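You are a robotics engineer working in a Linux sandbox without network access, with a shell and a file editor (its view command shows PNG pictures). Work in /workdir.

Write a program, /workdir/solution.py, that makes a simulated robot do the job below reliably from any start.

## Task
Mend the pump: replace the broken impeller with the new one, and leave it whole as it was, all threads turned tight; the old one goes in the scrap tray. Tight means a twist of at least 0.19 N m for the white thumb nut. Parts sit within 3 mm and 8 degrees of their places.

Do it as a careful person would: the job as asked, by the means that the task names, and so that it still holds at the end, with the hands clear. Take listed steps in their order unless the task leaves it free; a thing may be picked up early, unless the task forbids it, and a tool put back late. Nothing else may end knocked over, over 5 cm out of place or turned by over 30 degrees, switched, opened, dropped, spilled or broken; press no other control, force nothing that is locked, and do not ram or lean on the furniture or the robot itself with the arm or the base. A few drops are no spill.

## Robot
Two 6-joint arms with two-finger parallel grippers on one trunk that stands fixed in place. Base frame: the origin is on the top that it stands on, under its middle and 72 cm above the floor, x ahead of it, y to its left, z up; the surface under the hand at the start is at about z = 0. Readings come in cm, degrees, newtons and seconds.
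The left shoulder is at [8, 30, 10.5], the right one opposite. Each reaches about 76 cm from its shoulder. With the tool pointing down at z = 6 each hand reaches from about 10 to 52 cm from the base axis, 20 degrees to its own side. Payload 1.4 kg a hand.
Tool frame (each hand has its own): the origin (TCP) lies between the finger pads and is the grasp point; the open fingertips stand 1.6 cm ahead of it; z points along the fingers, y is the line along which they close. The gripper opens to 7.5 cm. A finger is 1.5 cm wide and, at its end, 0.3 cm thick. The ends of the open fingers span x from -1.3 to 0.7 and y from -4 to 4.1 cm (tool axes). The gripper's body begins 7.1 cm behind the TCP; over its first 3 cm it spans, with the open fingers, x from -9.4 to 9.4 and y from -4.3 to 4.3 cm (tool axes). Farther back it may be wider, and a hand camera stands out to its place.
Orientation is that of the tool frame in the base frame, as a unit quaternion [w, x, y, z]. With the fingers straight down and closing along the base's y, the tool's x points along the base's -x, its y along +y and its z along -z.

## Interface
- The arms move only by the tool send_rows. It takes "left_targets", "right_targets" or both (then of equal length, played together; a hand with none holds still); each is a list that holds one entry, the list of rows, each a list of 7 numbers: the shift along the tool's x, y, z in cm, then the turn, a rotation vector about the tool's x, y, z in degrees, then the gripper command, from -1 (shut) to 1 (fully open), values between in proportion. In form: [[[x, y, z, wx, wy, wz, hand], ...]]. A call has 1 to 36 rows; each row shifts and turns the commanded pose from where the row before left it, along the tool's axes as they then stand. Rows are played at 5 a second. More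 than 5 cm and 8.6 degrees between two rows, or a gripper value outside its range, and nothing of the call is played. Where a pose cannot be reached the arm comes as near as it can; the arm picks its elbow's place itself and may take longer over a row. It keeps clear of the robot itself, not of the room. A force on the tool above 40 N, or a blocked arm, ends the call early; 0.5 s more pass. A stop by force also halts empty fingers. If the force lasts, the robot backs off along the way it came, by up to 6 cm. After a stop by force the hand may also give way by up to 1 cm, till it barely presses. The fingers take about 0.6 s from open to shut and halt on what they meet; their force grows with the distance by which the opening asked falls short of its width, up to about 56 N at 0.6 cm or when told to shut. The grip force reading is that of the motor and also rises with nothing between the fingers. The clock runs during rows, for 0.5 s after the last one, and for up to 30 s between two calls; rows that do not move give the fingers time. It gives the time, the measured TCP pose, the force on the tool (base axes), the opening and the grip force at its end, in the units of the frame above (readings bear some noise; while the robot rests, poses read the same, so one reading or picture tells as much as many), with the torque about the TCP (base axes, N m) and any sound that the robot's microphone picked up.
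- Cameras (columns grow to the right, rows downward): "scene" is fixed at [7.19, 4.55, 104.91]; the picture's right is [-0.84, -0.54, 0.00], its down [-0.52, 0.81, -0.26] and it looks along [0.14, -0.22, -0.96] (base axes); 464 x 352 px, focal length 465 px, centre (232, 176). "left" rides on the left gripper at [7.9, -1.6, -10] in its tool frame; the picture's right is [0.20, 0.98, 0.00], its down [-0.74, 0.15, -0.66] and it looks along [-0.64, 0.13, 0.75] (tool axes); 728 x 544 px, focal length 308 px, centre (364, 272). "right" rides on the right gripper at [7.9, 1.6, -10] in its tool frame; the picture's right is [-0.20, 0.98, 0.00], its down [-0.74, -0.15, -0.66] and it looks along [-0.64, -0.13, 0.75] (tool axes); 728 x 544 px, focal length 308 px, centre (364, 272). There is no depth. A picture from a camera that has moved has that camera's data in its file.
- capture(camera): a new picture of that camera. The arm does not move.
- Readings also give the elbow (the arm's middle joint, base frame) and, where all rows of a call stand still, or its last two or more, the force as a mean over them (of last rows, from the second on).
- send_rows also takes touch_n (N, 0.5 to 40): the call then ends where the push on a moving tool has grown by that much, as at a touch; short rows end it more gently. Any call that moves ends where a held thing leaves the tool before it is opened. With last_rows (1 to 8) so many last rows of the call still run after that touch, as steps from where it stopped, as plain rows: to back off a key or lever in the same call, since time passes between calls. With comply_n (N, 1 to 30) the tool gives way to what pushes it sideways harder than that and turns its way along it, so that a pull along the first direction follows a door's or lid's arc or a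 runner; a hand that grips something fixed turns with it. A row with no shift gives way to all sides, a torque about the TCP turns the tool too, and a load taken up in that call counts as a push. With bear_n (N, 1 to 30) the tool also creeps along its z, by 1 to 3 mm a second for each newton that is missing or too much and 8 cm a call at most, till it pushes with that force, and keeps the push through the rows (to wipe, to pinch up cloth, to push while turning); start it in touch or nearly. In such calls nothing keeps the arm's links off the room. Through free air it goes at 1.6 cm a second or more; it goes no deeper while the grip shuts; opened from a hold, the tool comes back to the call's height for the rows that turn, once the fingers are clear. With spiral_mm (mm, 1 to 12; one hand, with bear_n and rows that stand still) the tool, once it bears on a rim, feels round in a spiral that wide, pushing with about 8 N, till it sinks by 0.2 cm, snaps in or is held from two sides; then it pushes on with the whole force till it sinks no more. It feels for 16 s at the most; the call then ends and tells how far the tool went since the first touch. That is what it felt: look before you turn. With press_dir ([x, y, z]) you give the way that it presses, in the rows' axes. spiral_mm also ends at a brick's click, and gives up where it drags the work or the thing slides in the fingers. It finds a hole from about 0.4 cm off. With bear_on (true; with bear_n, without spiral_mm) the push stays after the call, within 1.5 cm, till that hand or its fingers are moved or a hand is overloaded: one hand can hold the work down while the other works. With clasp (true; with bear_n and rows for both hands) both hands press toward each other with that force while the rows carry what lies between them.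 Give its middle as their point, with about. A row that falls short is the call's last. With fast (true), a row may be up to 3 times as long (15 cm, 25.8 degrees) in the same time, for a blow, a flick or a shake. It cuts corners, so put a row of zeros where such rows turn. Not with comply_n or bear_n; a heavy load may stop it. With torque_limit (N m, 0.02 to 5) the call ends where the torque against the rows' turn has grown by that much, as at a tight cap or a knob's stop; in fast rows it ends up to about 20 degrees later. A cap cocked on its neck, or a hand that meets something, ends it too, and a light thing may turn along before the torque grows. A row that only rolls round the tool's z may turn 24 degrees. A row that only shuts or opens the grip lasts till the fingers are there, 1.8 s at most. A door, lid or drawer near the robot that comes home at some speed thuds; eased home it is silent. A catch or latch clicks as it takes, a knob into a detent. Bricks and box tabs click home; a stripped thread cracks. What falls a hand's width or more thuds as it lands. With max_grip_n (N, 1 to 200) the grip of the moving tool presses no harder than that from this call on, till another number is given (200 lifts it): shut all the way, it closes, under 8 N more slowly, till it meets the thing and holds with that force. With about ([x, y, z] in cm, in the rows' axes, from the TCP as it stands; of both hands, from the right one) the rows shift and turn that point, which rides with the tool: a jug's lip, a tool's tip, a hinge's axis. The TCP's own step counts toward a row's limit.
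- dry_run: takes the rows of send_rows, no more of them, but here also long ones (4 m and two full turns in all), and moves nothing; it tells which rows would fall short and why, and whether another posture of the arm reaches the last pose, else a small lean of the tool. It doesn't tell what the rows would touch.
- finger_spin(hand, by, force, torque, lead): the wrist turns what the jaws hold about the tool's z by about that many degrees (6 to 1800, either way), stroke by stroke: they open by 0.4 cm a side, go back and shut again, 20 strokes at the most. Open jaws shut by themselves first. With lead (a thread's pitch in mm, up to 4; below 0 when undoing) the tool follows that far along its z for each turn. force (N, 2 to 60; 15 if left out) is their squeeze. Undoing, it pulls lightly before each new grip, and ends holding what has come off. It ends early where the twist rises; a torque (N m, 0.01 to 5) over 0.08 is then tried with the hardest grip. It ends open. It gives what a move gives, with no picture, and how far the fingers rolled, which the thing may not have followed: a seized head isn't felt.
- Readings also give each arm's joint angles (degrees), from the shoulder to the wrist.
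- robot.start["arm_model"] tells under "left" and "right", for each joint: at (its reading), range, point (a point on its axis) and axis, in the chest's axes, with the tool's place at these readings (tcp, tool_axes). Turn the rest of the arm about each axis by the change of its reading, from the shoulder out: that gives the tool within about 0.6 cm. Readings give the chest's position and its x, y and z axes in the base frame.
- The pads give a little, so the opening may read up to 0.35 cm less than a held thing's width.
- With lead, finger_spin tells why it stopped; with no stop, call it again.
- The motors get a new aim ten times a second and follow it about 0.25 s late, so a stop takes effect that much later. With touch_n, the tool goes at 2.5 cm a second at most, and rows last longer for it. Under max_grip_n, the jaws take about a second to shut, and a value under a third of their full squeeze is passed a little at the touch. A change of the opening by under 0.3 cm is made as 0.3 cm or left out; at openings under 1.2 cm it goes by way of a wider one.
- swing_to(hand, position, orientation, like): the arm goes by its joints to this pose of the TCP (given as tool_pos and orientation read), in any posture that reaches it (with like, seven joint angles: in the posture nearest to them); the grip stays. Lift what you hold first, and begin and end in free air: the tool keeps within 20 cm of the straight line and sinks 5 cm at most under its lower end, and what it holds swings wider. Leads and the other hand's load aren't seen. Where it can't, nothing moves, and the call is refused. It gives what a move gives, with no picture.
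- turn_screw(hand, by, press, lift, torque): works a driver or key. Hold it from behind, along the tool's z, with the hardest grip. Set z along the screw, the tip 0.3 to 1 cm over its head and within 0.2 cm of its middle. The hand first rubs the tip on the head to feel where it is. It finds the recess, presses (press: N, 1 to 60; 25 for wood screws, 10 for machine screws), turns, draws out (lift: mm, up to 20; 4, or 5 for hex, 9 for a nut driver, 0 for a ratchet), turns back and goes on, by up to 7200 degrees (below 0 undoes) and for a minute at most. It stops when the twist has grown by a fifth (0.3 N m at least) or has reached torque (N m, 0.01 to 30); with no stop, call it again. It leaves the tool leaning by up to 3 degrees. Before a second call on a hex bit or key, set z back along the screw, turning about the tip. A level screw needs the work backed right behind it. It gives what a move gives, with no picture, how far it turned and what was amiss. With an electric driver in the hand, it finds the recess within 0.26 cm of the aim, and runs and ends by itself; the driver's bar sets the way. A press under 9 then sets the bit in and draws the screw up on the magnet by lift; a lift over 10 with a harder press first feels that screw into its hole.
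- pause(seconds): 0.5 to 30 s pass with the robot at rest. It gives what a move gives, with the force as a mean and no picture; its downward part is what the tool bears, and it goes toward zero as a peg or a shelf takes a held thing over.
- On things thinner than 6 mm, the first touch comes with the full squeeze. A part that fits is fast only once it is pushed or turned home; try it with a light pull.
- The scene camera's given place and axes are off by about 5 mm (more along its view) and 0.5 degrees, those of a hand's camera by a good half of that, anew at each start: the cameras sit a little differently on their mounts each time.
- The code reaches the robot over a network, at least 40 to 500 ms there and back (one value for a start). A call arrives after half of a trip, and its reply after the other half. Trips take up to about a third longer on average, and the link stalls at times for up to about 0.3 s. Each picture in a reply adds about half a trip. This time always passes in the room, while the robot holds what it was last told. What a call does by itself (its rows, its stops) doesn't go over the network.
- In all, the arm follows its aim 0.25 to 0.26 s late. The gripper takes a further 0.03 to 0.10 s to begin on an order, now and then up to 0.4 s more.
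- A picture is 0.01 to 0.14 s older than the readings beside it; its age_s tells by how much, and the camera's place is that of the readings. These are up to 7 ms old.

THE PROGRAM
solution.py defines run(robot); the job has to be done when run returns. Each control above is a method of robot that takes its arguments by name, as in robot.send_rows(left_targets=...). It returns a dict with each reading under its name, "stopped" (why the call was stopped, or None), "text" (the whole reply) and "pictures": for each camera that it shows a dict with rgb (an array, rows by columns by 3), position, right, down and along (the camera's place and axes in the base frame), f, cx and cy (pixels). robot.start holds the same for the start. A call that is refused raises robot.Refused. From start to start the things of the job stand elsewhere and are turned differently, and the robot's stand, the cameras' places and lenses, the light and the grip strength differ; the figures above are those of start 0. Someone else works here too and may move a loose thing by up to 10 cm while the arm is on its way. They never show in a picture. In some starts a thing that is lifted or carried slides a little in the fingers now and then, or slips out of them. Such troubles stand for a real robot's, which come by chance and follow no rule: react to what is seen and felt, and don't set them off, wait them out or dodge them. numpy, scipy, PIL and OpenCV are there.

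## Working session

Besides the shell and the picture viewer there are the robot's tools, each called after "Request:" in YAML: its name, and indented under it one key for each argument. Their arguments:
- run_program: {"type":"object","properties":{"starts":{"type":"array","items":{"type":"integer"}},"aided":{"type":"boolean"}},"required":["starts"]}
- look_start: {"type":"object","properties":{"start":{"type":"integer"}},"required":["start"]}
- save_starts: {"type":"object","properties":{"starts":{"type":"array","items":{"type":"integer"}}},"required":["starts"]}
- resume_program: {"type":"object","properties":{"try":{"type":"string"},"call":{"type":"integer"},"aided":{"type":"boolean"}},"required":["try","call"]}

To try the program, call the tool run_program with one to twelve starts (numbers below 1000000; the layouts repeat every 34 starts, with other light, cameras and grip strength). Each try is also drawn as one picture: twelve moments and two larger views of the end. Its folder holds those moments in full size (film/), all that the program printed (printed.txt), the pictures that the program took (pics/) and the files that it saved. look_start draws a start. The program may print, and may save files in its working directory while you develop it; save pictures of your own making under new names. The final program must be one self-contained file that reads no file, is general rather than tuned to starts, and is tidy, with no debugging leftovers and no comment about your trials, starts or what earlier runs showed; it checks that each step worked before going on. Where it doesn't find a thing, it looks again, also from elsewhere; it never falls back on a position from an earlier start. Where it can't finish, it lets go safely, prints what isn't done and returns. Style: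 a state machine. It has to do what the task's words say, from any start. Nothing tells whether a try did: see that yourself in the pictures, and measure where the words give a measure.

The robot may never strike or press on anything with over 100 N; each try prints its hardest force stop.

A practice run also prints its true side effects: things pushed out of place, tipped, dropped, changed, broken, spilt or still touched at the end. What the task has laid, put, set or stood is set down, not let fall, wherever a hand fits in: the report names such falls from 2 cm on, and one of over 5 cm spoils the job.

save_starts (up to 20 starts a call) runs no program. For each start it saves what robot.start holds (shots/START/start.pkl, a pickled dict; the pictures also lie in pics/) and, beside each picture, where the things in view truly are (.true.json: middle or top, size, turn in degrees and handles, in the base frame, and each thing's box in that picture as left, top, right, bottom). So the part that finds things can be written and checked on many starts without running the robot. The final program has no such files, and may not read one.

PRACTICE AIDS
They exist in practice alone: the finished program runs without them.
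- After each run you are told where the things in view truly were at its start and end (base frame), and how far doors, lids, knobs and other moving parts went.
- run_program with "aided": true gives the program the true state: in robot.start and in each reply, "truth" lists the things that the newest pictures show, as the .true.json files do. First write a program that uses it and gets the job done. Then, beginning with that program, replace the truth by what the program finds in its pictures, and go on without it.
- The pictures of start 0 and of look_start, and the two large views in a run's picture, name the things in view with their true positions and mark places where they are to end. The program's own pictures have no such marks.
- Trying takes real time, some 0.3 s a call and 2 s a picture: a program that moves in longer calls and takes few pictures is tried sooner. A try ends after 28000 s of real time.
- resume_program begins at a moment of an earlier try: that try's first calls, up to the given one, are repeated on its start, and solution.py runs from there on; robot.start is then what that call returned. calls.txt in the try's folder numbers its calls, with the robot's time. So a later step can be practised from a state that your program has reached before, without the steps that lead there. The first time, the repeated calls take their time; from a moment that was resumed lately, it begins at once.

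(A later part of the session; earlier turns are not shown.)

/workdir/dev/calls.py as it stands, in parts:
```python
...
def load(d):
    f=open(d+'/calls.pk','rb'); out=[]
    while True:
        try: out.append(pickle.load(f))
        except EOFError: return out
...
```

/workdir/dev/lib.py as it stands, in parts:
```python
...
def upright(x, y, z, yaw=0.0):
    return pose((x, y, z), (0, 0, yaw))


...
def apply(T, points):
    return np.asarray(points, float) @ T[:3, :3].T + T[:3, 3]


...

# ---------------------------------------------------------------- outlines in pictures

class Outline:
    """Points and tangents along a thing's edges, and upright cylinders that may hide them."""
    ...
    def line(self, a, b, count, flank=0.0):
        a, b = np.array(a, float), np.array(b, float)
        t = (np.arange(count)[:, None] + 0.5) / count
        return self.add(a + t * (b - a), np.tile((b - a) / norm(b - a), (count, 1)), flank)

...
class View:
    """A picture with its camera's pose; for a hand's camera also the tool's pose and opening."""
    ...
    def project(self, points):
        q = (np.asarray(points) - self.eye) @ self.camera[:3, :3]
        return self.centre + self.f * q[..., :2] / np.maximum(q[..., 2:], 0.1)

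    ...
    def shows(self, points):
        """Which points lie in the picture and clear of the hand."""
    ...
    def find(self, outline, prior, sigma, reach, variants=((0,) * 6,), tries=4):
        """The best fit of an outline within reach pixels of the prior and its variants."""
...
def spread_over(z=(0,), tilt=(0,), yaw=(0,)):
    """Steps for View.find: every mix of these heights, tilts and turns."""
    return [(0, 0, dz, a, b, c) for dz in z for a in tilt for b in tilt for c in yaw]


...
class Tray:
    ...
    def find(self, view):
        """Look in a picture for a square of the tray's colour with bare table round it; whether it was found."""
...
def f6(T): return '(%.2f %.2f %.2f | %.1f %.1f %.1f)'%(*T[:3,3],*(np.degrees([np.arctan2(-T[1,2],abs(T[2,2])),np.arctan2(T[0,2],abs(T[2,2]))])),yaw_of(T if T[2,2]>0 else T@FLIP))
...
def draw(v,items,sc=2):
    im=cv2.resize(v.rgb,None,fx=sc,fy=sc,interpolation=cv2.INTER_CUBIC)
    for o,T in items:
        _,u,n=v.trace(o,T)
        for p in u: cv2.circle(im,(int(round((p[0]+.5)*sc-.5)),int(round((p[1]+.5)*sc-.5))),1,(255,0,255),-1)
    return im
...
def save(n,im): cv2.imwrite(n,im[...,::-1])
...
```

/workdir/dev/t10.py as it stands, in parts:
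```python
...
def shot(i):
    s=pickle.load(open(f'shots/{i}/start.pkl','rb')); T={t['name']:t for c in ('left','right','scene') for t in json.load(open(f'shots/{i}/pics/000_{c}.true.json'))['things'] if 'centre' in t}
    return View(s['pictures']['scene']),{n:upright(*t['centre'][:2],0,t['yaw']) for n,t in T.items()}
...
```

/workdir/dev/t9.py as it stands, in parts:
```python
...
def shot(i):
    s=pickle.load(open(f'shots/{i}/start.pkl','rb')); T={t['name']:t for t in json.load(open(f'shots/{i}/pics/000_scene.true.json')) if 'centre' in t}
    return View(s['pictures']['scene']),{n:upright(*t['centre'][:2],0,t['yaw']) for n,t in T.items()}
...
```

View /tmp/m.png

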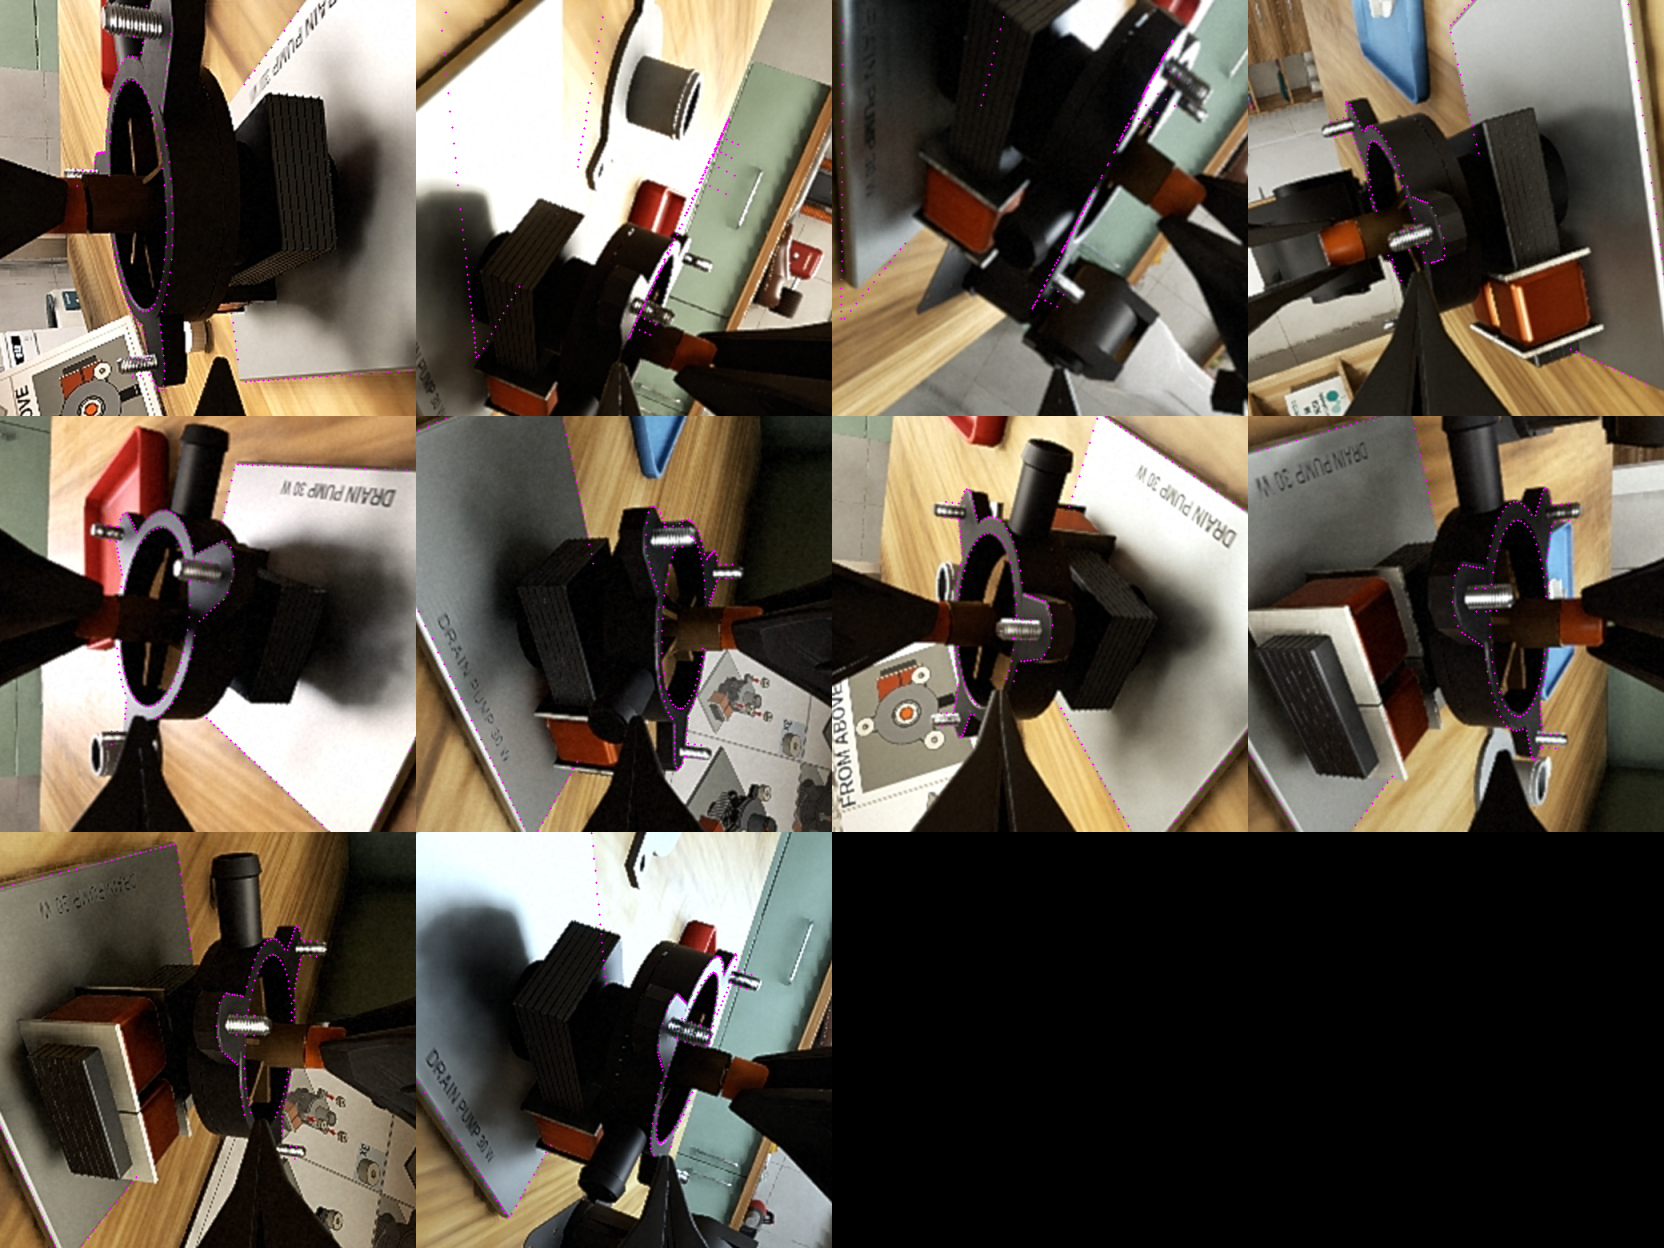

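```bash
cd /workdir && cat dev/t10.py | head -20; cat > dev/t34.py <<'E'
from lib import *
from t10 import shot
import json,os,glob
ims=[]
for i in sorted(int(d) for d in os.listdir('shots')):
    T=json.load(open(f'shots/{i}/pics/000_scene.true.json')); T=T if isinstance(T,list) else T['things']
    g={t['name'].split()[-2] if 'tray' in t['name'] else t['name'].split()[-1]:t.get('centre') for t in T}
    if not all(k in g for k in('leaflet','spares','scrap')): continue
    s=_pk.load(open(f'shots/{i}/start.pkl','rb')) if 0 else __import__('pickle').load(open(f'shots/{i}/start.pkl','rb'))
    v=View(s['pictures']['scene']); marks=np.array([g['leaflet'][1]+36.5,g['spares'][1]+9.5,g['scrap'][1]+63.5])
    P=upright(25,np.median(marks)-1,35.5)
    if not v.shows(apply(P,[(0,0,0),(5,0,0),(0,4,0)])).all(): continue
    sh=Outline().line((0,0,0),(14,0,0),30).line((0,0,0),(0,10,0),24)
    f=v.find(sh,P,(3,3,.01,.01,.01,2),35,spread_over(yaw=(-4,0,4)))
    print(i,i%34,round(f.score,2),f6(f.place),'marks',marks,'x',[g[k][0] for k in('leaflet','spares','scrap')],'eye',v.eye)
    im=draw(v,[(sh,f.place)],2); c=np.clip(v.project(f.place[:3,3]).astype(int)*2,130,v.size*2-130); im=np.ascontiguousarray(im[c[1]-130:c[1]+130,c[0]-130:c[0]+130]); cv2.putText(im,str(i),(5,20),0,.6,(0,255,0),2); ims.append(im)
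while len(ims)%5: ims.append(0*ims[0])
save('/tmp/m.png',np.vstack([np.hstack(ims[i:i+5]) for i in range(0,len(ims),5)]))
E
python3 dev/t34.py
```

```text
from pfit import *
import pickle,json
def shot(i):
    s=pickle.load(open(f'shots/{i}/start.pkl','rb')); T={t['name']:t for c in ('left','right','scene') for t in json.load(open(f'shots/{i}/pics/000_{c}.true.json'))['things'] if 'centre' in t}
    return View(s['pictures']['scene']),{n:upright(*t['centre'][:2],0,t['yaw']) for n,t in T.items()}
if __name__=='__main__':
  S=[shot(i) for i in (2,8,17,26,3,30,0,11,7)]
  def leaf(x0,x1,z0,z1,w):
    s=Outline(10.).line('bottom',(x0,-w,z0),(x0,w,z0),60).line('top',(x1,-w,z1),(x1,w,z1),40)
    for y in (-w,w): s.line('side',(x0,y,z0),(x1,y,z1),40)
    return s
  it=[(v,T['pump leaflet']@upright(0,0,0,90)@upright(-9.65,0,0)) for v,T in S]
  ims=[draw(v,[(leaf(0,14,0.2,26.5,21),T)],2)[:520,:900] for v,T in it[:4]]
  save('/tmp/m.png',np.vstack([np.hstack(ims[:2]),np.hstack(ims[2:])]))
4 4 0.68 (26.58 22.01 35.50 | -0.0 0.0 0.5) marks [20.7 23.7 22. ] x [57.5, 25.8, 23.9] eye [ 0.23 47.3  85.73]
6 6 0.81 (26.07 32.76 35.50 | -0.0 -0.0 0.3) marks [31.  31.5 33.7] x [59.7, 24.9, 22.8] eye [ 3.64 -6.51 98.62]
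12 12 0.74 (25.72 23.08 35.50 | -0.0 -0.0 -0.1) marks [21.9 23.1 21.6] x [56.5, 24.9, 25.0] eye [-2.17 42.16 86.85]
15 15 0.88 (25.77 23.33 35.50 | -0.0 -0.0 0.1) marks [21.2 23.3 22.2] x [58.6, 26.0, 22.1] eye [-4.17 35.89 90.02]
16 16 0.98 (26.39 23.34 35.50 | -0.0 0.0 -0.1) marks [21.7 23.2 22.9] x [57.0, 25.5, 22.6] eye [-24.51  -2.9  132.62]
17 17 0.96 (25.13 52.25 35.50 | -0.0 0.0 -0.1) marks [50.4 53.9 53.7] x [59.4, 25.7, 25.8] eye [-18.13   2.86 132.55]
19 19 0.88 (27.38 22.38 35.50 | -0.0 -0.0 0.1) marks [24.6 23.7 23. ] x [58.3, 24.4, 22.3] eye [-5.89 36.18 88.72]
20 20 0.87 (25.59 27.22 35.50 | 0.0 -0.0 0.2) marks [27.9 27.6 29.1] x [56.6, 23.9, 21.9] eye [-12.55 -32.41 133.21]
34 0 0.52 (26.60 17.56 35.50 | 0.0 -0.0 -0.2) marks [22.2 22.7 25.5] x [58.2, 24.2, 22.7] eye [-3.76 47.89 81.61]
51 17 0.92 (26.23 51.91 35.50 | -0.0 0.0 -0.0) marks [50.4 53.9 53.7] x [59.4, 25.7, 25.8] eye [-22.58   0.63 130.59]
60 26 0.85 (36.56 40.93 35.50 | 0.0 0.0 -0.2) marks [46.9 47.2 46.6] x [52.7, 20.1, 18.9] eye [-43.35  80.42  99.17]
68 0 1.0 (26.16 22.17 35.50 | -0.0 -0.0 0.3) marks [22.2 22.7 25.5] x [58.2, 24.2, 22.7] eye [-1.69 16.42 99.99]
85 17 0.98 (26.12 51.27 35.50 | -0.0 0.0 -0.1) marks [50.4 53.9 53.7] x [59.4, 25.7, 25.8] eye [-15.91   0.16 133.21]
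102 0 0.94 (25.79 22.57 35.50 | -0.0 0.0 -0.1) marks [22.2 22.7 25.5] x [58.2, 24.2, 22.7] eye [  3.47   4.52 104.08]
119 17 0.96 (26.03 52.84 35.50 | 0.0 -0.0 -0.1) marks [50.4 53.9 53.7] x [59.4, 25.7, 25.8] eye [-18.58  -6.1  131.53]
128 26 0.91 (21.27 47.76 35.50 | -0.0 0.0 -0.2) marks [46.9 47.2 46.6] x [52.7, 20.1, 18.9] eye [-23.98  11.75 136.8 ]
```

View /tmp/m.png

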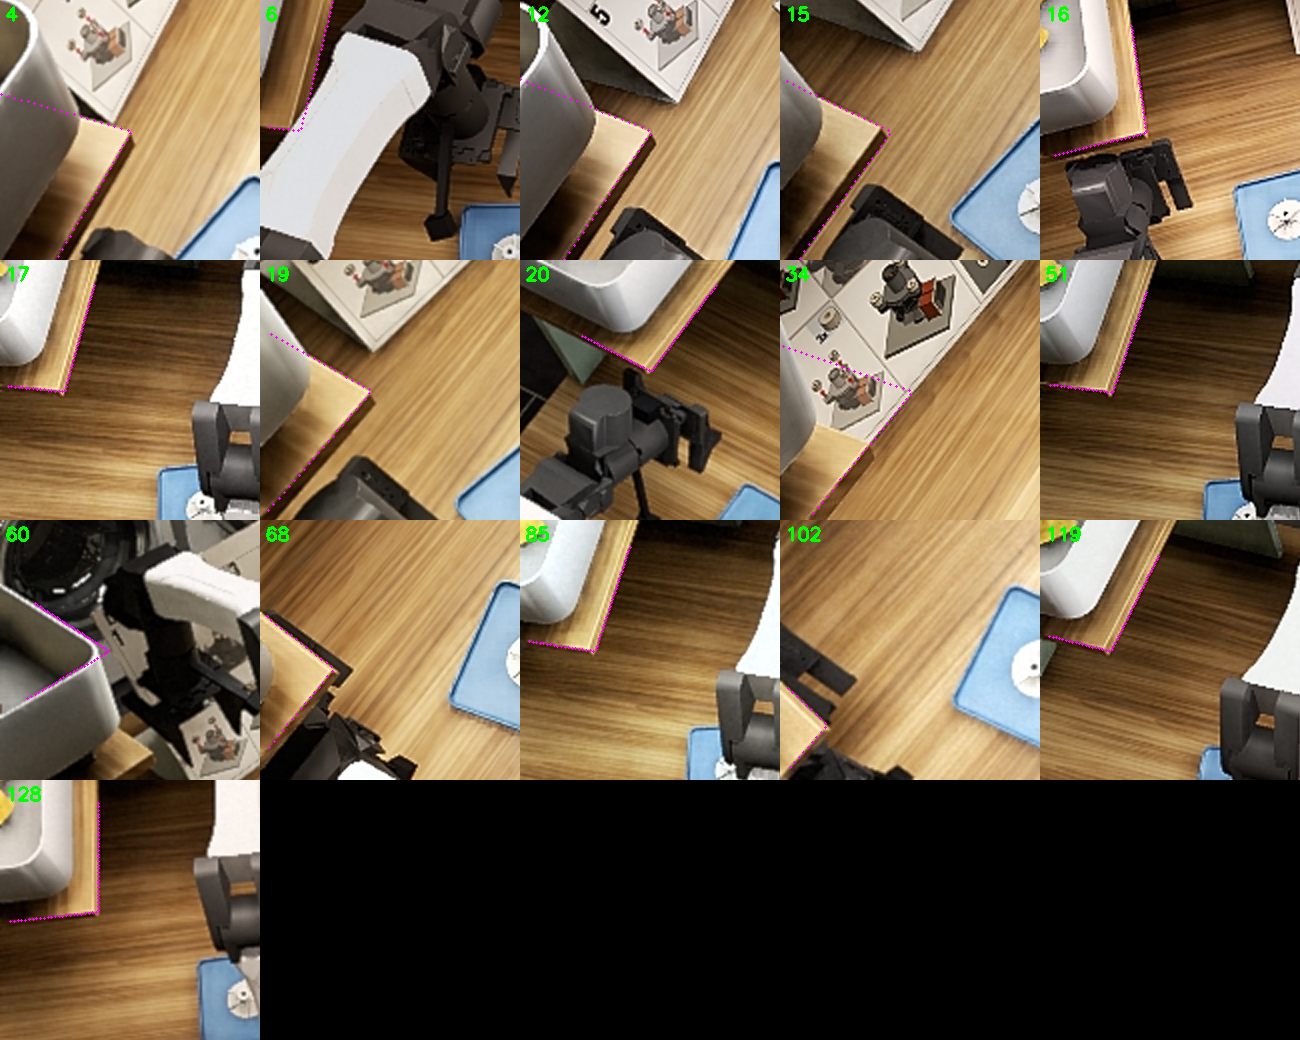

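```bash
cd /workdir && grep -n -B7 -A16 "slipped out" runs/022_start349/log.txt | cut -c1-250 | head -40; echo ======; grep -n -B5 -A1 "has slid" runs/022_start353/log.txt | cut -c1-210 | head -32
```

```text
44-  #54 t=166.1 stroke (22.33 -6.36 9.24 | -0.7 -1.0 154.6) lag=[-0.26  0.16 -0.14] F=[ 0.3 -2.1  0.7] Tz=-0.08 gap=2.31   | cover[20.2,-4.3,10.0]y-120t0 nut[23.9,-6.4,9.7]y21t0
45-  #55 t=173.2 stroke (22.38 -6.40 9.28 | -0.7 -1.2 154.7) lag=[-0.32  0.19 -0.12] F=[ 0.5 -1.   0.6] Tz=-0.11 gap=2.38   | nut[23.9,-6.5,9.7]y-142t0
46-  #57 see pump 0.68 n=278 (17.41 -3.51 -0.09 | -0.2 0.3 -120.6) | body[19.3,-3.7,5.2]y-120t0 cover[20.2,-4.3,10.0]y-120t0 cap[19.3,-3.7,10.3]y-120t0
47-  #58 t=182.4 stroke (22.41 -6.42 9.30 | -0.5 -0.8 155.1) lag=[-0.33  0.13 -0.08] F=[-1.1 -3.7 -0.1] Tz=-0.07 gap=2.34   | nut[23.9,-6.5,9.8]y55t0
48-  #59 t=183.9 pull (22.33 -6.39 9.50 | -0.5 -0.5 156.1) lag=[-0.25  0.06  0.21] F=[ -2.4  -2.6 -12.8] Tz=-0.02 gap=2.35   | cover[20.2,-4.3,10.1]y-120t0 nut[23.9,-6.4,9.9]y56t0
49-  #60 t=185.4 pull (22.09 -6.31 9.89 | -0.4 0.3 156.2) lag=[-0.01 -0.03  0.27] F=[ -3.3  -2.9 -14.3] Tz=0.02 gap=2.34   | nut[23.6,-6.3,10.3]y56t2
50-  #61 t=187.9 dropped (21.82 -6.19 13.65 | -0.2 1.0 59.7) lag=[0. 0. 0.] F=[ 0.1 -0.5 -1.3] Tz=0.06 gap=0.0 stopped in row 10 (right hand): the held thing left the tool; the comm  | body[20.3,-4.4,5.2]y-125t0 cover[21.2,-5.0,10.0]y-125t0 cap[20.3,
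51:take_off_nut: the thumb nut 1 slipped out of the fingers
52-== back_off #61 t=187.9
53-== put_in_order #62 t=189.1
54-  #65   made out [(0.77, 0, array([22.9, -7.1])), (0.73, 0, array([13.5, -6.3])), (0.54, 90, array([18.2, -7.8])), (0.47, 38, array([13.1, -6.4])), (0.47, 0, array([22.7, -7. ])), (0.45, 38, array([22.3, -6.6]))]
55-  #65   warmth (0.0, 0.84)
56-  #65 see search 0.98 n=60 (22.88 -7.10 9.10 | 0.0 -0.0 59.7) | cover[21.2,-5.0,10.0]y-125t0 nut[24.7,-7.5,9.8]y-8t0
57-put_in_order: the thumb nut 1 is out of reach
58-== back_off #70 t=206.9
59-== put_in_order #71 t=206.9
60-put_in_order: the thumb nut 1 is out of reach
61-== back_off #72 t=206.9
62-== put_in_order #73 t=206.9
63-put_in_order: the thumb nut 1 is out of reach
64-== back_off #74 t=206.9
65-== put_in_order #75 t=206.9
66-put_in_order: the thumb nut 1 is out of reach
67-== back_off #76 t=206.9
======
185-  #237   warmth (1.92, 0.71)
186-  #237 see cap 0.93 n=54 (37.92 -0.10 0.24 | 0.0 0.0 -19.4) | cap[39.4,0.2,0.8]y-20t0
187-  #240 t=602.3 shut (38.00 -0.06 0.45 | 0.1 -0.1 104.1) lag=[-0.19 -0.36  0.05] F=[-2.5 -1.4 -0.2] Tz=-0.06 gap=1.56   | cap[39.3,0.3,0.8]y-19t0
188-  #243 see load 0.82 n=33 (26.14 -10.98 12.40 | -0.2 1.2 -78.4) | body[26.9,-11.6,5.2]y-80t0 new[27.0,-11.5,8.0]y-141t0 cap[27.4,-11.1,13.1]y-79t0
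189-  #243 slid (0.47, 0.72, array([-0.27,  0.43, -0.38, -1.04, -0.15,  0.  ]))
190:fit_cap: the cap has slid in the fingers
191-== back_off #243 t=607.9
--
201-  #255   warmth (1.95, 0.69)
202-  #255 see cap 0.91 n=54 (37.49 0.75 0.16 | 0.1 0.0 -19.6) | cap[39.1,0.8,0.8]y-20t0
203-  #257 t=629.8 shut (37.44 0.77 0.51 | 0.0 -0.0 104.4) lag=[ 0.13 -0.17 -0.07] F=[0.9 1.7 4.1] Tz=-0.05 gap=1.56   | cap[38.9,0.8,0.8]y-20t0
204-  #260 see load 0.65 n=37 (25.69 -11.33 12.40 | -1.3 0.9 -78.0) | body[26.9,-11.6,5.2]y-80t0 new[27.0,-11.5,8.0]y-141t0 cap[26.8,-11.3,13.2]y-78t0
205-  #260 slid (0.4, 0.6, array([-0.11,  0.23, -0.45, -0.64, -1.47,  0.  ]))
206:fit_cap: the cap has slid in the fingers
207-== back_off #260 t=635.5
--
228-  #289   firm (0.35, 0.63, array([-0.14,  0.24, -0.29, -1.69, -2.46, -0.02]))
229-  #289 see pump 0.86 n=192 (25.61 -11.49 0.01 | 0.1 0.2 -79.5) | body[26.9,-11.6,5.2]y-80t0 new[27.0,-11.5,8.0]y-141t0 cap[27.4,-11.4,11.1]y-82t0
230-  #289 lined (array([ 0.11,  0.12,  1.18,  0.32, -0.24, -0.37]), 678.0)
231-  #296 see load 0.74 n=31 (25.98 -11.28 10.27 | -3.2 0.1 -79.5) | body[26.9,-11.6,5.2]y-80t0 new[27.0,-11.5,8.0]y-141t0 cap[27.3,-11.4,11.1]y-82t0
232-  #296 slid (0.34, 0.65, array([-0.2 ,  0.39, -0.4 , -1.07, -2.88, -0.  ]))
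233:fit_cap: the cap has slid in the fingers
234-== back_off #296 t=686.8
--
244-  #308   warmth (1.91, 0.7)
245-  #308 see cap 0.91 n=54 (37.12 0.36 0.20 | 0.1 0.0 -20.2) | cap[38.8,0.5,0.8]y-23t0
246-  #310 t=709.6 shut (37.13 0.28 0.37 | -0.4 0.3 104.2) lag=[0.03 0.03 0.23] F=[0.1 0.1 0.6] Tz=-0.04 gap=1.56   | cap[38.6,0.5,0.8]y-23t0
247-  #313 see load 0.85 n=33 (25.81 -11.16 12.61 | -0.6 1.7 -78.3) | body[26.9,-11.6,5.2]y-80t0 new[27.0,-11.5,8.0]y-141t0 cap[27.0,-11.1,13.4]y-80t0
248-  #313 slid (0.51, 0.76, array([-0.24,  0.35, -0.37, -1.23, -0.41,  0.  ]))
249:fit_cap: the cap has slid in the fingers
250-== back_off #313 t=715.2
--
```

```bash
cd /workdir && for s in 340 343 348 357 361 342 372 60; do echo "== $s"; grep -v "^ \|^==\|^\[" runs/022_start$s/log.txt | uniq -c | cut -c1-150; done; grep -h " slid (" runs/022_start*/log.txt | wc -l; for s in runs/022_start*; do grep -B1 -h " slid (" $s/log.txt | paste - - - 2>/dev/null| sed "s|^|${s#runs/022_start} |" | sed 's/see load//; s/body\[[^ ]* //; s/array//' | cut -c1-230; done | head -40
```

```text
== 340
      1 take_off_cap: the pump is not where it was
      1 fit_cap: the cap does not go on
      1 screw_on_nut: the thumb nut 1 is not where it was
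      1 screw_on_nut: the thumb nut 1 has slid in the fingers
      1 screw_on_nut: the thumb nut 3 has slid in the fingers
      1 screw_on_nut: thumb nut 3 does not take its thread
      2 screw_on_nut: the thumb nut 3 has slid in the fingers
      1 The pump is mended.
== 343
      1 screw_on_nut: the thumb nut 3 has slid in the fingers
      1 The pump is mended.
== 348
      1 The pump is mended.
== 357
      1 The pump is mended.
== 361
      1 take_off_cap: the pump is not where it was
      1 The pump is mended.
== 342
      7 scrap_old_impeller: the right arm was held up on its way
      1 Stopped at scrap_old_impeller. Not done: thumb nut 1, thumb nut 2, thumb nut 3, cover, cap, old impeller, new impeller.
== 372
      1 fit_cover: the cover slipped out of the fingers
      1 screw_on_nut: the thumb nut 2 slipped out of the fingers
      6 screw_on_nut: the thumb nut 2 is out of reach
      1 Stopped at screw_on_nut. Not done: thumb nut 2, thumb nut 3.
== 60
      1 take_off_cap: the pump is not where it was
      6 survey: the pump, the leaflet or a tray is not to be seen
      1 Stopped at take_off_cap. Not done: thumb nut 1, thumb nut 2, thumb nut 3, cover, cap, old impeller, new impeller.
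25
340   #112  0.62 n=58 (36.65 -29.58 4.53 | 0.1 27.4 20.1) | nut[35.9,-28.8,3.3]y-117t1	  #112 slid (0.42, 0.56, ([ 0.53, -0.35,  2.06, 10.03, 25.82, -0.05]))	--
340   #262  0.78 n=36 (22.46 -1.99 1.38 | -1.5 3.4 -94.0) | cap[21.7,-1.9,2.2]y-95t3	  #262 slid (0.43, 0.69, ([-0.05,  0.34, -0.37, -3.12,  0.15,  0.  ]))	--
340   #330  0.80 n=40 (25.45 -11.61 12.91 | 0.9 0.8 55.2) | nut[24.9,-11.2,13.9]y-98t0	  #330 slid (0.34, 0.62, ([ 0.45, -0.15, -0.44,  0.85, -0.1 ,  0.01]))	--
340   #474  0.65 n=43 (24.47 -20.93 13.69 | -1.2 3.6 27.6) | nut[24.5,-20.3,14.4]y-110t0	  #474 slid (0.32, 0.49, ([-0.02,  0.08,  0.05,  0.43,  4.3 , -0.02]))	--
340   #476  0.53 n=43 (36.24 -28.82 2.51 | -1.5 4.5 31.0) | nut[36.5,-28.1,3.2]y-106t0	  #476 slid (0.3, 0.45, ([-0.13,  0.11,  0.11,  1.24,  4.64, -0.02]))	--
340   #545  0.82 n=51 (36.47 -29.13 4.41 | -0.2 26.4 21.9) | nut[35.6,-28.9,2.7]y-102t2	  #545 slid (0.3, 0.68, ([ 1.  ,  0.06,  2.49,  9.74, 23.1 ,  0.03]))	--
340   #560  0.62 n=39 (24.24 -21.24 13.32 | -2.7 2.7 54.2) | nut[24.2,-20.6,14.0]y-70t1	  #560 slid (0.33, 0.51, ([-0.  ,  0.03, -0.11,  1.21,  3.89,  0.  ]))	--
340   #563  0.87 n=52 (37.16 -29.03 4.23 | 0.0 28.3 21.8) | nut[36.0,-28.7,3.3]y-102t0	  #563 slid (0.32, 0.66, ([ 1.32, -0.08,  1.65, 10.51, 26.32, -0.  ]))	--
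340   #578  0.70 n=40 (24.35 -21.21 13.35 | -2.9 2.9 54.2) | nut[24.3,-20.6,14.1]y-70t1	  #578 slid (0.34, 0.55, ([ 0.04,  0.03, -0.1 ,  1.48,  4.44, -0.  ]))	--
340   #581  0.76 n=49 (37.20 -28.88 4.23 | -0.1 28.4 21.8) | nut[36.2,-28.7,3.3]y-102t0	  #581 slid (0.32, 0.62, ([ 1.27,  0.08,  1.69, 10.56, 26.59, -0.03]))	
342   #84  0.73 n=51 (37.74 24.02 5.07 | 5.1 25.1 -9.2) | nut[36.7,25.0,3.2]y-25t0	  #84 slid (0.45, 0.63, ([ 0.47, -0.51,  2.98,  0.28, 25.01,  0.06]))	
343   #406  0.64 n=45 (22.51 -10.84 13.82 | -1.0 3.8 21.3) | nut[23.7,-10.6,14.4]y151t1	  #406 slid (0.43, 0.52, ([-0.04,  0.12,  0.15,  0.82,  4.19, -0.04]))	
344   #68  0.78 n=40 (32.46 -3.62 2.48 | 1.9 0.0 124.0) | nut[33.0,-3.8,3.4]y55t1	  #68 slid (0.34, 0.6, ([ 0.42, -0.  ,  0.29, -1.45, -1.61,  0.02]))	
353   #243  0.82 n=33 (26.14 -10.98 12.40 | -0.2 1.2 -78.4) | new[27.0,-11.5,8.0]y-141t0 cap[27.4,-11.1,13.1]y-79t0	  #243 slid (0.47, 0.72, ([-0.27,  0.43, -0.38, -1.04, -0.15,  0.  ]))	--
353   #260  0.65 n=37 (25.69 -11.33 12.40 | -1.3 0.9 -78.0) | new[27.0,-11.5,8.0]y-141t0 cap[26.8,-11.3,13.2]y-78t0	  #260 slid (0.4, 0.6, ([-0.11,  0.23, -0.45, -0.64, -1.47,  0.  ]))	--
353   #296  0.74 n=31 (25.98 -11.28 10.27 | -3.2 0.1 -79.5) | new[27.0,-11.5,8.0]y-141t0 cap[27.3,-11.4,11.1]y-82t0	  #296 slid (0.34, 0.65, ([-0.2 ,  0.39, -0.4 , -1.07, -2.88, -0.  ]))	--
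353   #313  0.85 n=33 (25.81 -11.16 12.61 | -0.6 1.7 -78.3) | new[27.0,-11.5,8.0]y-141t0 cap[27.0,-11.1,13.4]y-80t0	  #313 slid (0.51, 0.76, ([-0.24,  0.35, -0.37, -1.23, -0.41,  0.  ]))	--
353   #355  0.58 n=33 (25.85 -11.32 10.29 | -2.9 3.0 -79.7) | new[27.0,-11.5,8.0]y-141t0 cap[27.0,-11.3,11.1]y-84t2	  #355 slid (0.3, 0.54, ([-0.14,  0.22, -0.37, -3.31, -2.35, -0.05]))	--
353   #372  0.69 n=36 (25.73 -11.26 12.45 | -1.4 0.6 -78.5) | new[27.0,-11.5,8.0]y-141t0 cap[26.9,-11.2,13.2]y-82t0	  #372 slid (0.36, 0.64, ([-0.26,  0.28, -0.48, -0.43, -1.33, -0.  ]))	--
353   #394  0.79 n=34 (25.54 -11.20 12.57 | -1.6 1.4 -79.1) | new[27.0,-11.5,8.0]y-141t0 cap[26.7,-11.2,13.3]y-83t1	  #394 slid (0.46, 0.7, ([-0.3 ,  0.29, -0.34, -1.14, -1.23, -0.  ]))	
372   #140  0.64 n=59 (36.38 -30.56 4.81 | -1.8 26.5 -1.4) | nut[37.3,-30.5,3.0]y-165t1	  #140 slid (0.43, 0.57, ([ 0.52,  0.19,  2.67, -2.54, 26.13, -0.01]))	--
372   #157  0.87 n=157 (17.50 -9.81 11.29 | -0.9 0.3 -148.4) | cover[19.4,-10.8,13.4]y-148t1 cap[18.7,-10.0,10.3]y-147t0 bro[18.7,-9.9,8.0]y-147t0	  #157 slid (0.16, 0.68, ([ 0.1 ,  0.07, -1.46,  0.56, -1.07, -0.33]))	  #159 see l
372   #159 slid (0.12, 0.71, ([ 0.08,  0.07, -1.46,  0.42, -1.02, -0.31]))	--	  #203  0.62 n=68 (17.97 -11.36 12.66 | -4.0 2.8 -150.9) | bro[19.3,-11.4,14.4]y-152t3
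372   #203 slid (0.38, 0.47, ([-0.04, -0.01, -0.26,  2.32, -4.82, -0.02]))		
373   #113  0.66 n=61 (39.47 -0.56 4.31 | 2.7 28.1 2.0) | nut[37.3,-0.8,3.1]y177t0	  #113 slid (0.39, 0.58, ([ 0.62,  0.2 ,  1.84,  2.83, 27.94, -0.01]))	
```

```bash
cd /workdir && python3 dev/show.py 3 "runs/022_start340/v545_load.pkl:nut:70" "runs/022_start340/v563_load.pkl:nut:70" "runs/022_start373/v113_load.pkl:nut:70" "runs/022_start340/v560_load.pkl:nut:70" "runs/022_start340/v330_load.pkl:nut:70" "runs/022_start353/v313_load.pkl:cap:70" && python3 -c "
import cv2; im=cv2.imread('/tmp/m.png'); cv2.imwrite('/tmp/m.png',cv2.resize(im,None,fx=.75,fy=.75,interpolation=cv2.INTER_AREA))"; sed -n '/#323/,/#345/p' runs/022_start340/log.txt | cut -c1-200 | head -30
```

```text
Traceback (most recent call last):
  File "/workdir/dev/show.py", line 22, in <module>
    ims=[pic(s) for s in sys.argv[2:]]; c=int(sys.argv[1])
         ~~~^^^
  File "/workdir/dev/show.py", line 15, in pic
    im=draw(v,[(shape(n),d['P'])] if d['P'] is not None else [],sc if not box else 3)
                ~~~~~^^^
  File "/workdir/dev/show.py", line 12, in shape
    return dict(nut=B.nuts[0].outline,cap=B.cap.outline,cover=B.cover.outline,new=B.new.outline,old=B.old.outline,blue=B.spares.outline,red=B.scrap.outline,none=Outline().ring('a',(0,0,0),0.01,1))[n]
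                                                                                                                       ^^^^^^^^^^^^^^^^
AttributeError: 'Tray' object has no attribute 'outline'
```

View /tmp/m.png

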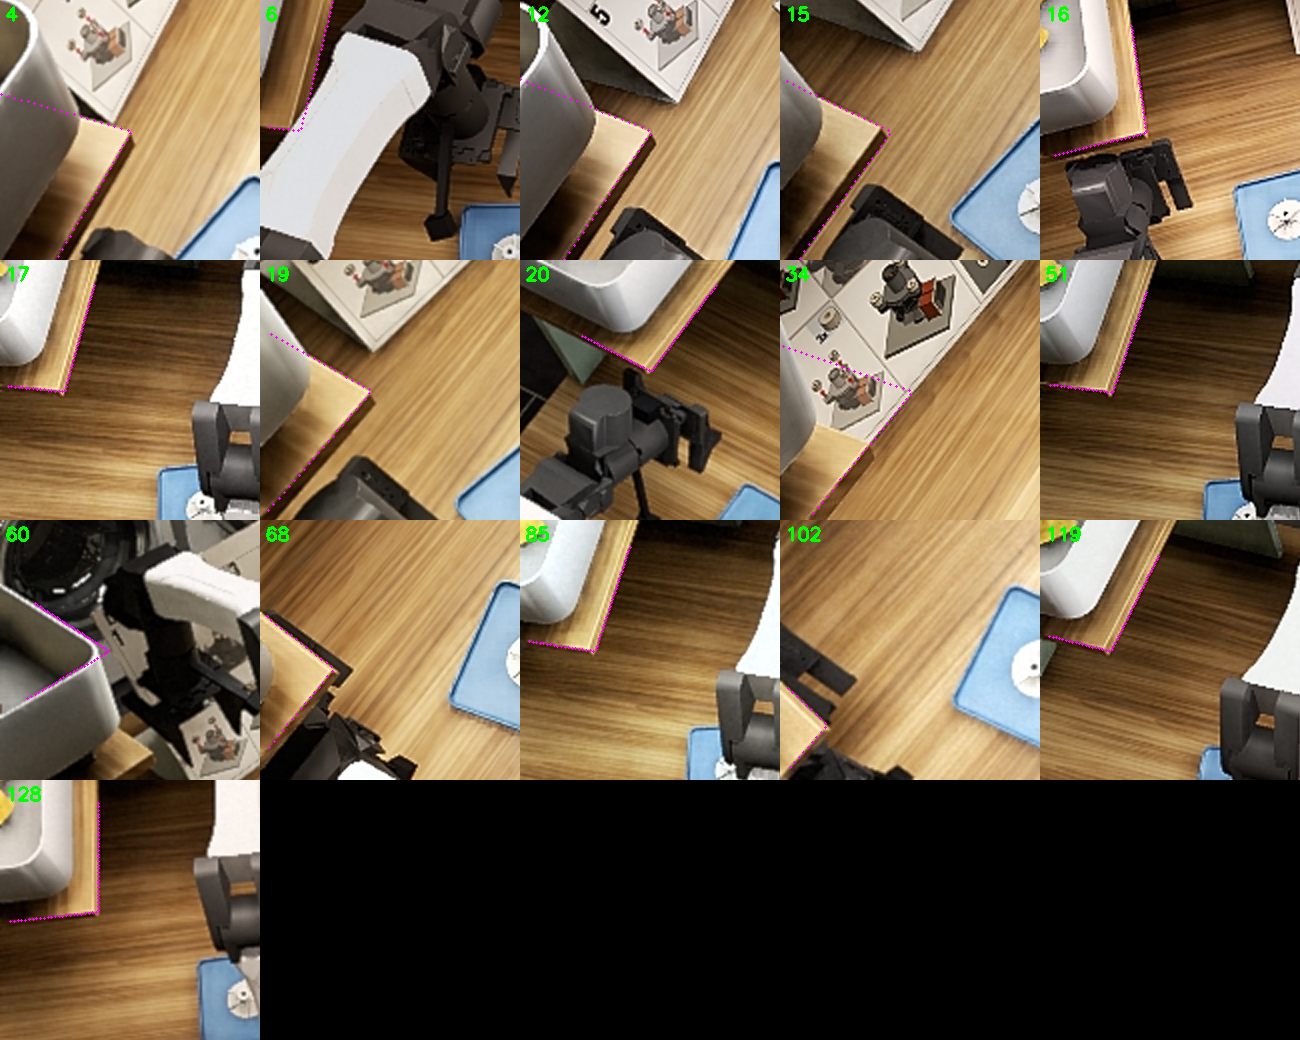

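```bash
cd /workdir && sed -i "s/,blue=B.spares.outline,red=B.scrap.outline,none=Outline().ring('a',(0,0,0),0.01,1))/,none=Outline().ring((0,0,0),0.01,1))/" dev/show.py && python3 dev/show.py 3 "runs/022_start340/v545_load.pkl:nut:70" "runs/022_start340/v563_load.pkl:nut:70" "runs/022_start373/v113_load.pkl:nut:70" "runs/022_start340/v560_load.pkl:nut:70" "runs/022_start340/v330_load.pkl:nut:70" "runs/022_start353/v313_load.pkl:cap:70" && python3 -c "
import cv2; im=cv2.imread('/tmp/m.png'); cv2.imwrite('/tmp/m2.png',cv2.resize(im,None,fx=.7,fy=.7,interpolation=cv2.INTER_AREA))"; awk '/== screw_on_nut/{f=1} f{print; n++} n>26{exit}' runs/022_start340/log.txt | cut -c1-190
```

```text
== screw_on_nut #311 t=748.0
  #314   made out [(0.26, 90, array([ 41.5, -20.6])), (0.24, 38, array([ 41.9, -20.8])), (0.21, 38, array([ 42.1, -21.5])), (0.17, 38, array([ 41.6, -20.6])), (0.16, 38, array([ 39.3, -20.5]
  #314 pic thumb nut 1
screw_on_nut: the thumb nut 1 is not where it was
== back_off #314 t=753.2
== put_in_order #316 t=758.7
  #319   made out [(0.72, 0, array([ 36. , -29.5])), (0.7, 0, array([ 42.8, -18.2])), (0.7, 0, array([ 42.8, -18.2])), (0.57, 38, array([ 48.1, -28.2])), (0.56, 90, array([ 44.4, -17.7])), (
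  #319   warmth (0.01, 0.75)
  #319 see search 0.85 n=60 (42.78 -18.19 0.00 | 0.0 -0.0 54.7) | nut[42.8,-17.5,0.8]y-100t0
== screw_on_nut #319 t=763.6
  #322   warmth (0.08, 0.81)
  #322   made out [(0.74, 0, array([ 42.7, -18.2])), (0.5, 38, array([ 43. , -17.9])), (0.5, 38, array([ 43.1, -18. ])), (0.45, 38, array([ 45.7, -17.8])), (0.42, 180, array([ 43.1, -18. ]))
  #322   warmth (0.08, 0.81)
  #322 see thumb nut 1 0.98 n=60 (42.69 -18.16 -0.02 | 0.0 0.0 54.7) | nut[42.8,-17.5,0.8]y-100t0
  #324   warmth (0.12, 0.81)
  #324   made out [(0.55, 0, array([ 42.7, -18.1])), (0.42, 180, array([ 43.1, -17.9])), (0.38, 38, array([ 42.9, -18. ])), (0.36, 38, array([ 43., -18.])), (0.32, 90, array([ 43.4, -17.9]))
  #324   warmth (0.12, 0.81)
  #324 see thumb nut 1 0.75 n=60 (42.66 -18.14 -0.02 | -0.0 0.0 54.7) | nut[42.8,-17.5,0.8]y-100t0
  #327 t=776.1 shut (42.65 -18.15 0.20 | -0.0 0.3 37.8) lag=[0.3  0.28 0.28] F=[1.4 0.3 1.1] Tz=-0.04 gap=2.34   | nut[42.7,-17.4,0.8]y-99t0
  #330 see load 0.80 n=40 (25.45 -11.61 12.91 | 0.9 0.8 55.2) | nut[24.9,-11.2,13.9]y-98t0
  #330 slid (0.34, 0.62, array([ 0.45, -0.15, -0.44,  0.85, -0.1 ,  0.01]))
screw_on_nut: the thumb nut 1 has slid in the fingers
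== back_off #330 t=782.5
== put_in_order #331 t=784.2
  #333 see load 0.58 n=38 (35.64 -22.03 2.58 | -0.5 0.3 71.2) | nut[35.6,-21.2,3.2]y-82t1
  #333   firm (0.43, 0.65, array([ 0.27, -0.04, -0.29,  0.82,  0.86, -0.02]))
  #335 t=792.1 touch (35.71 -22.20 0.30 | -0.7 1.0 54.1) lag=[0. 0. 0.] F=[-2.1 -0.1  0.6] Tz=0.02 gap=2.34 stopped in row 10 (right hand): the force on the tool changed by as mu  | nut[35.7
```

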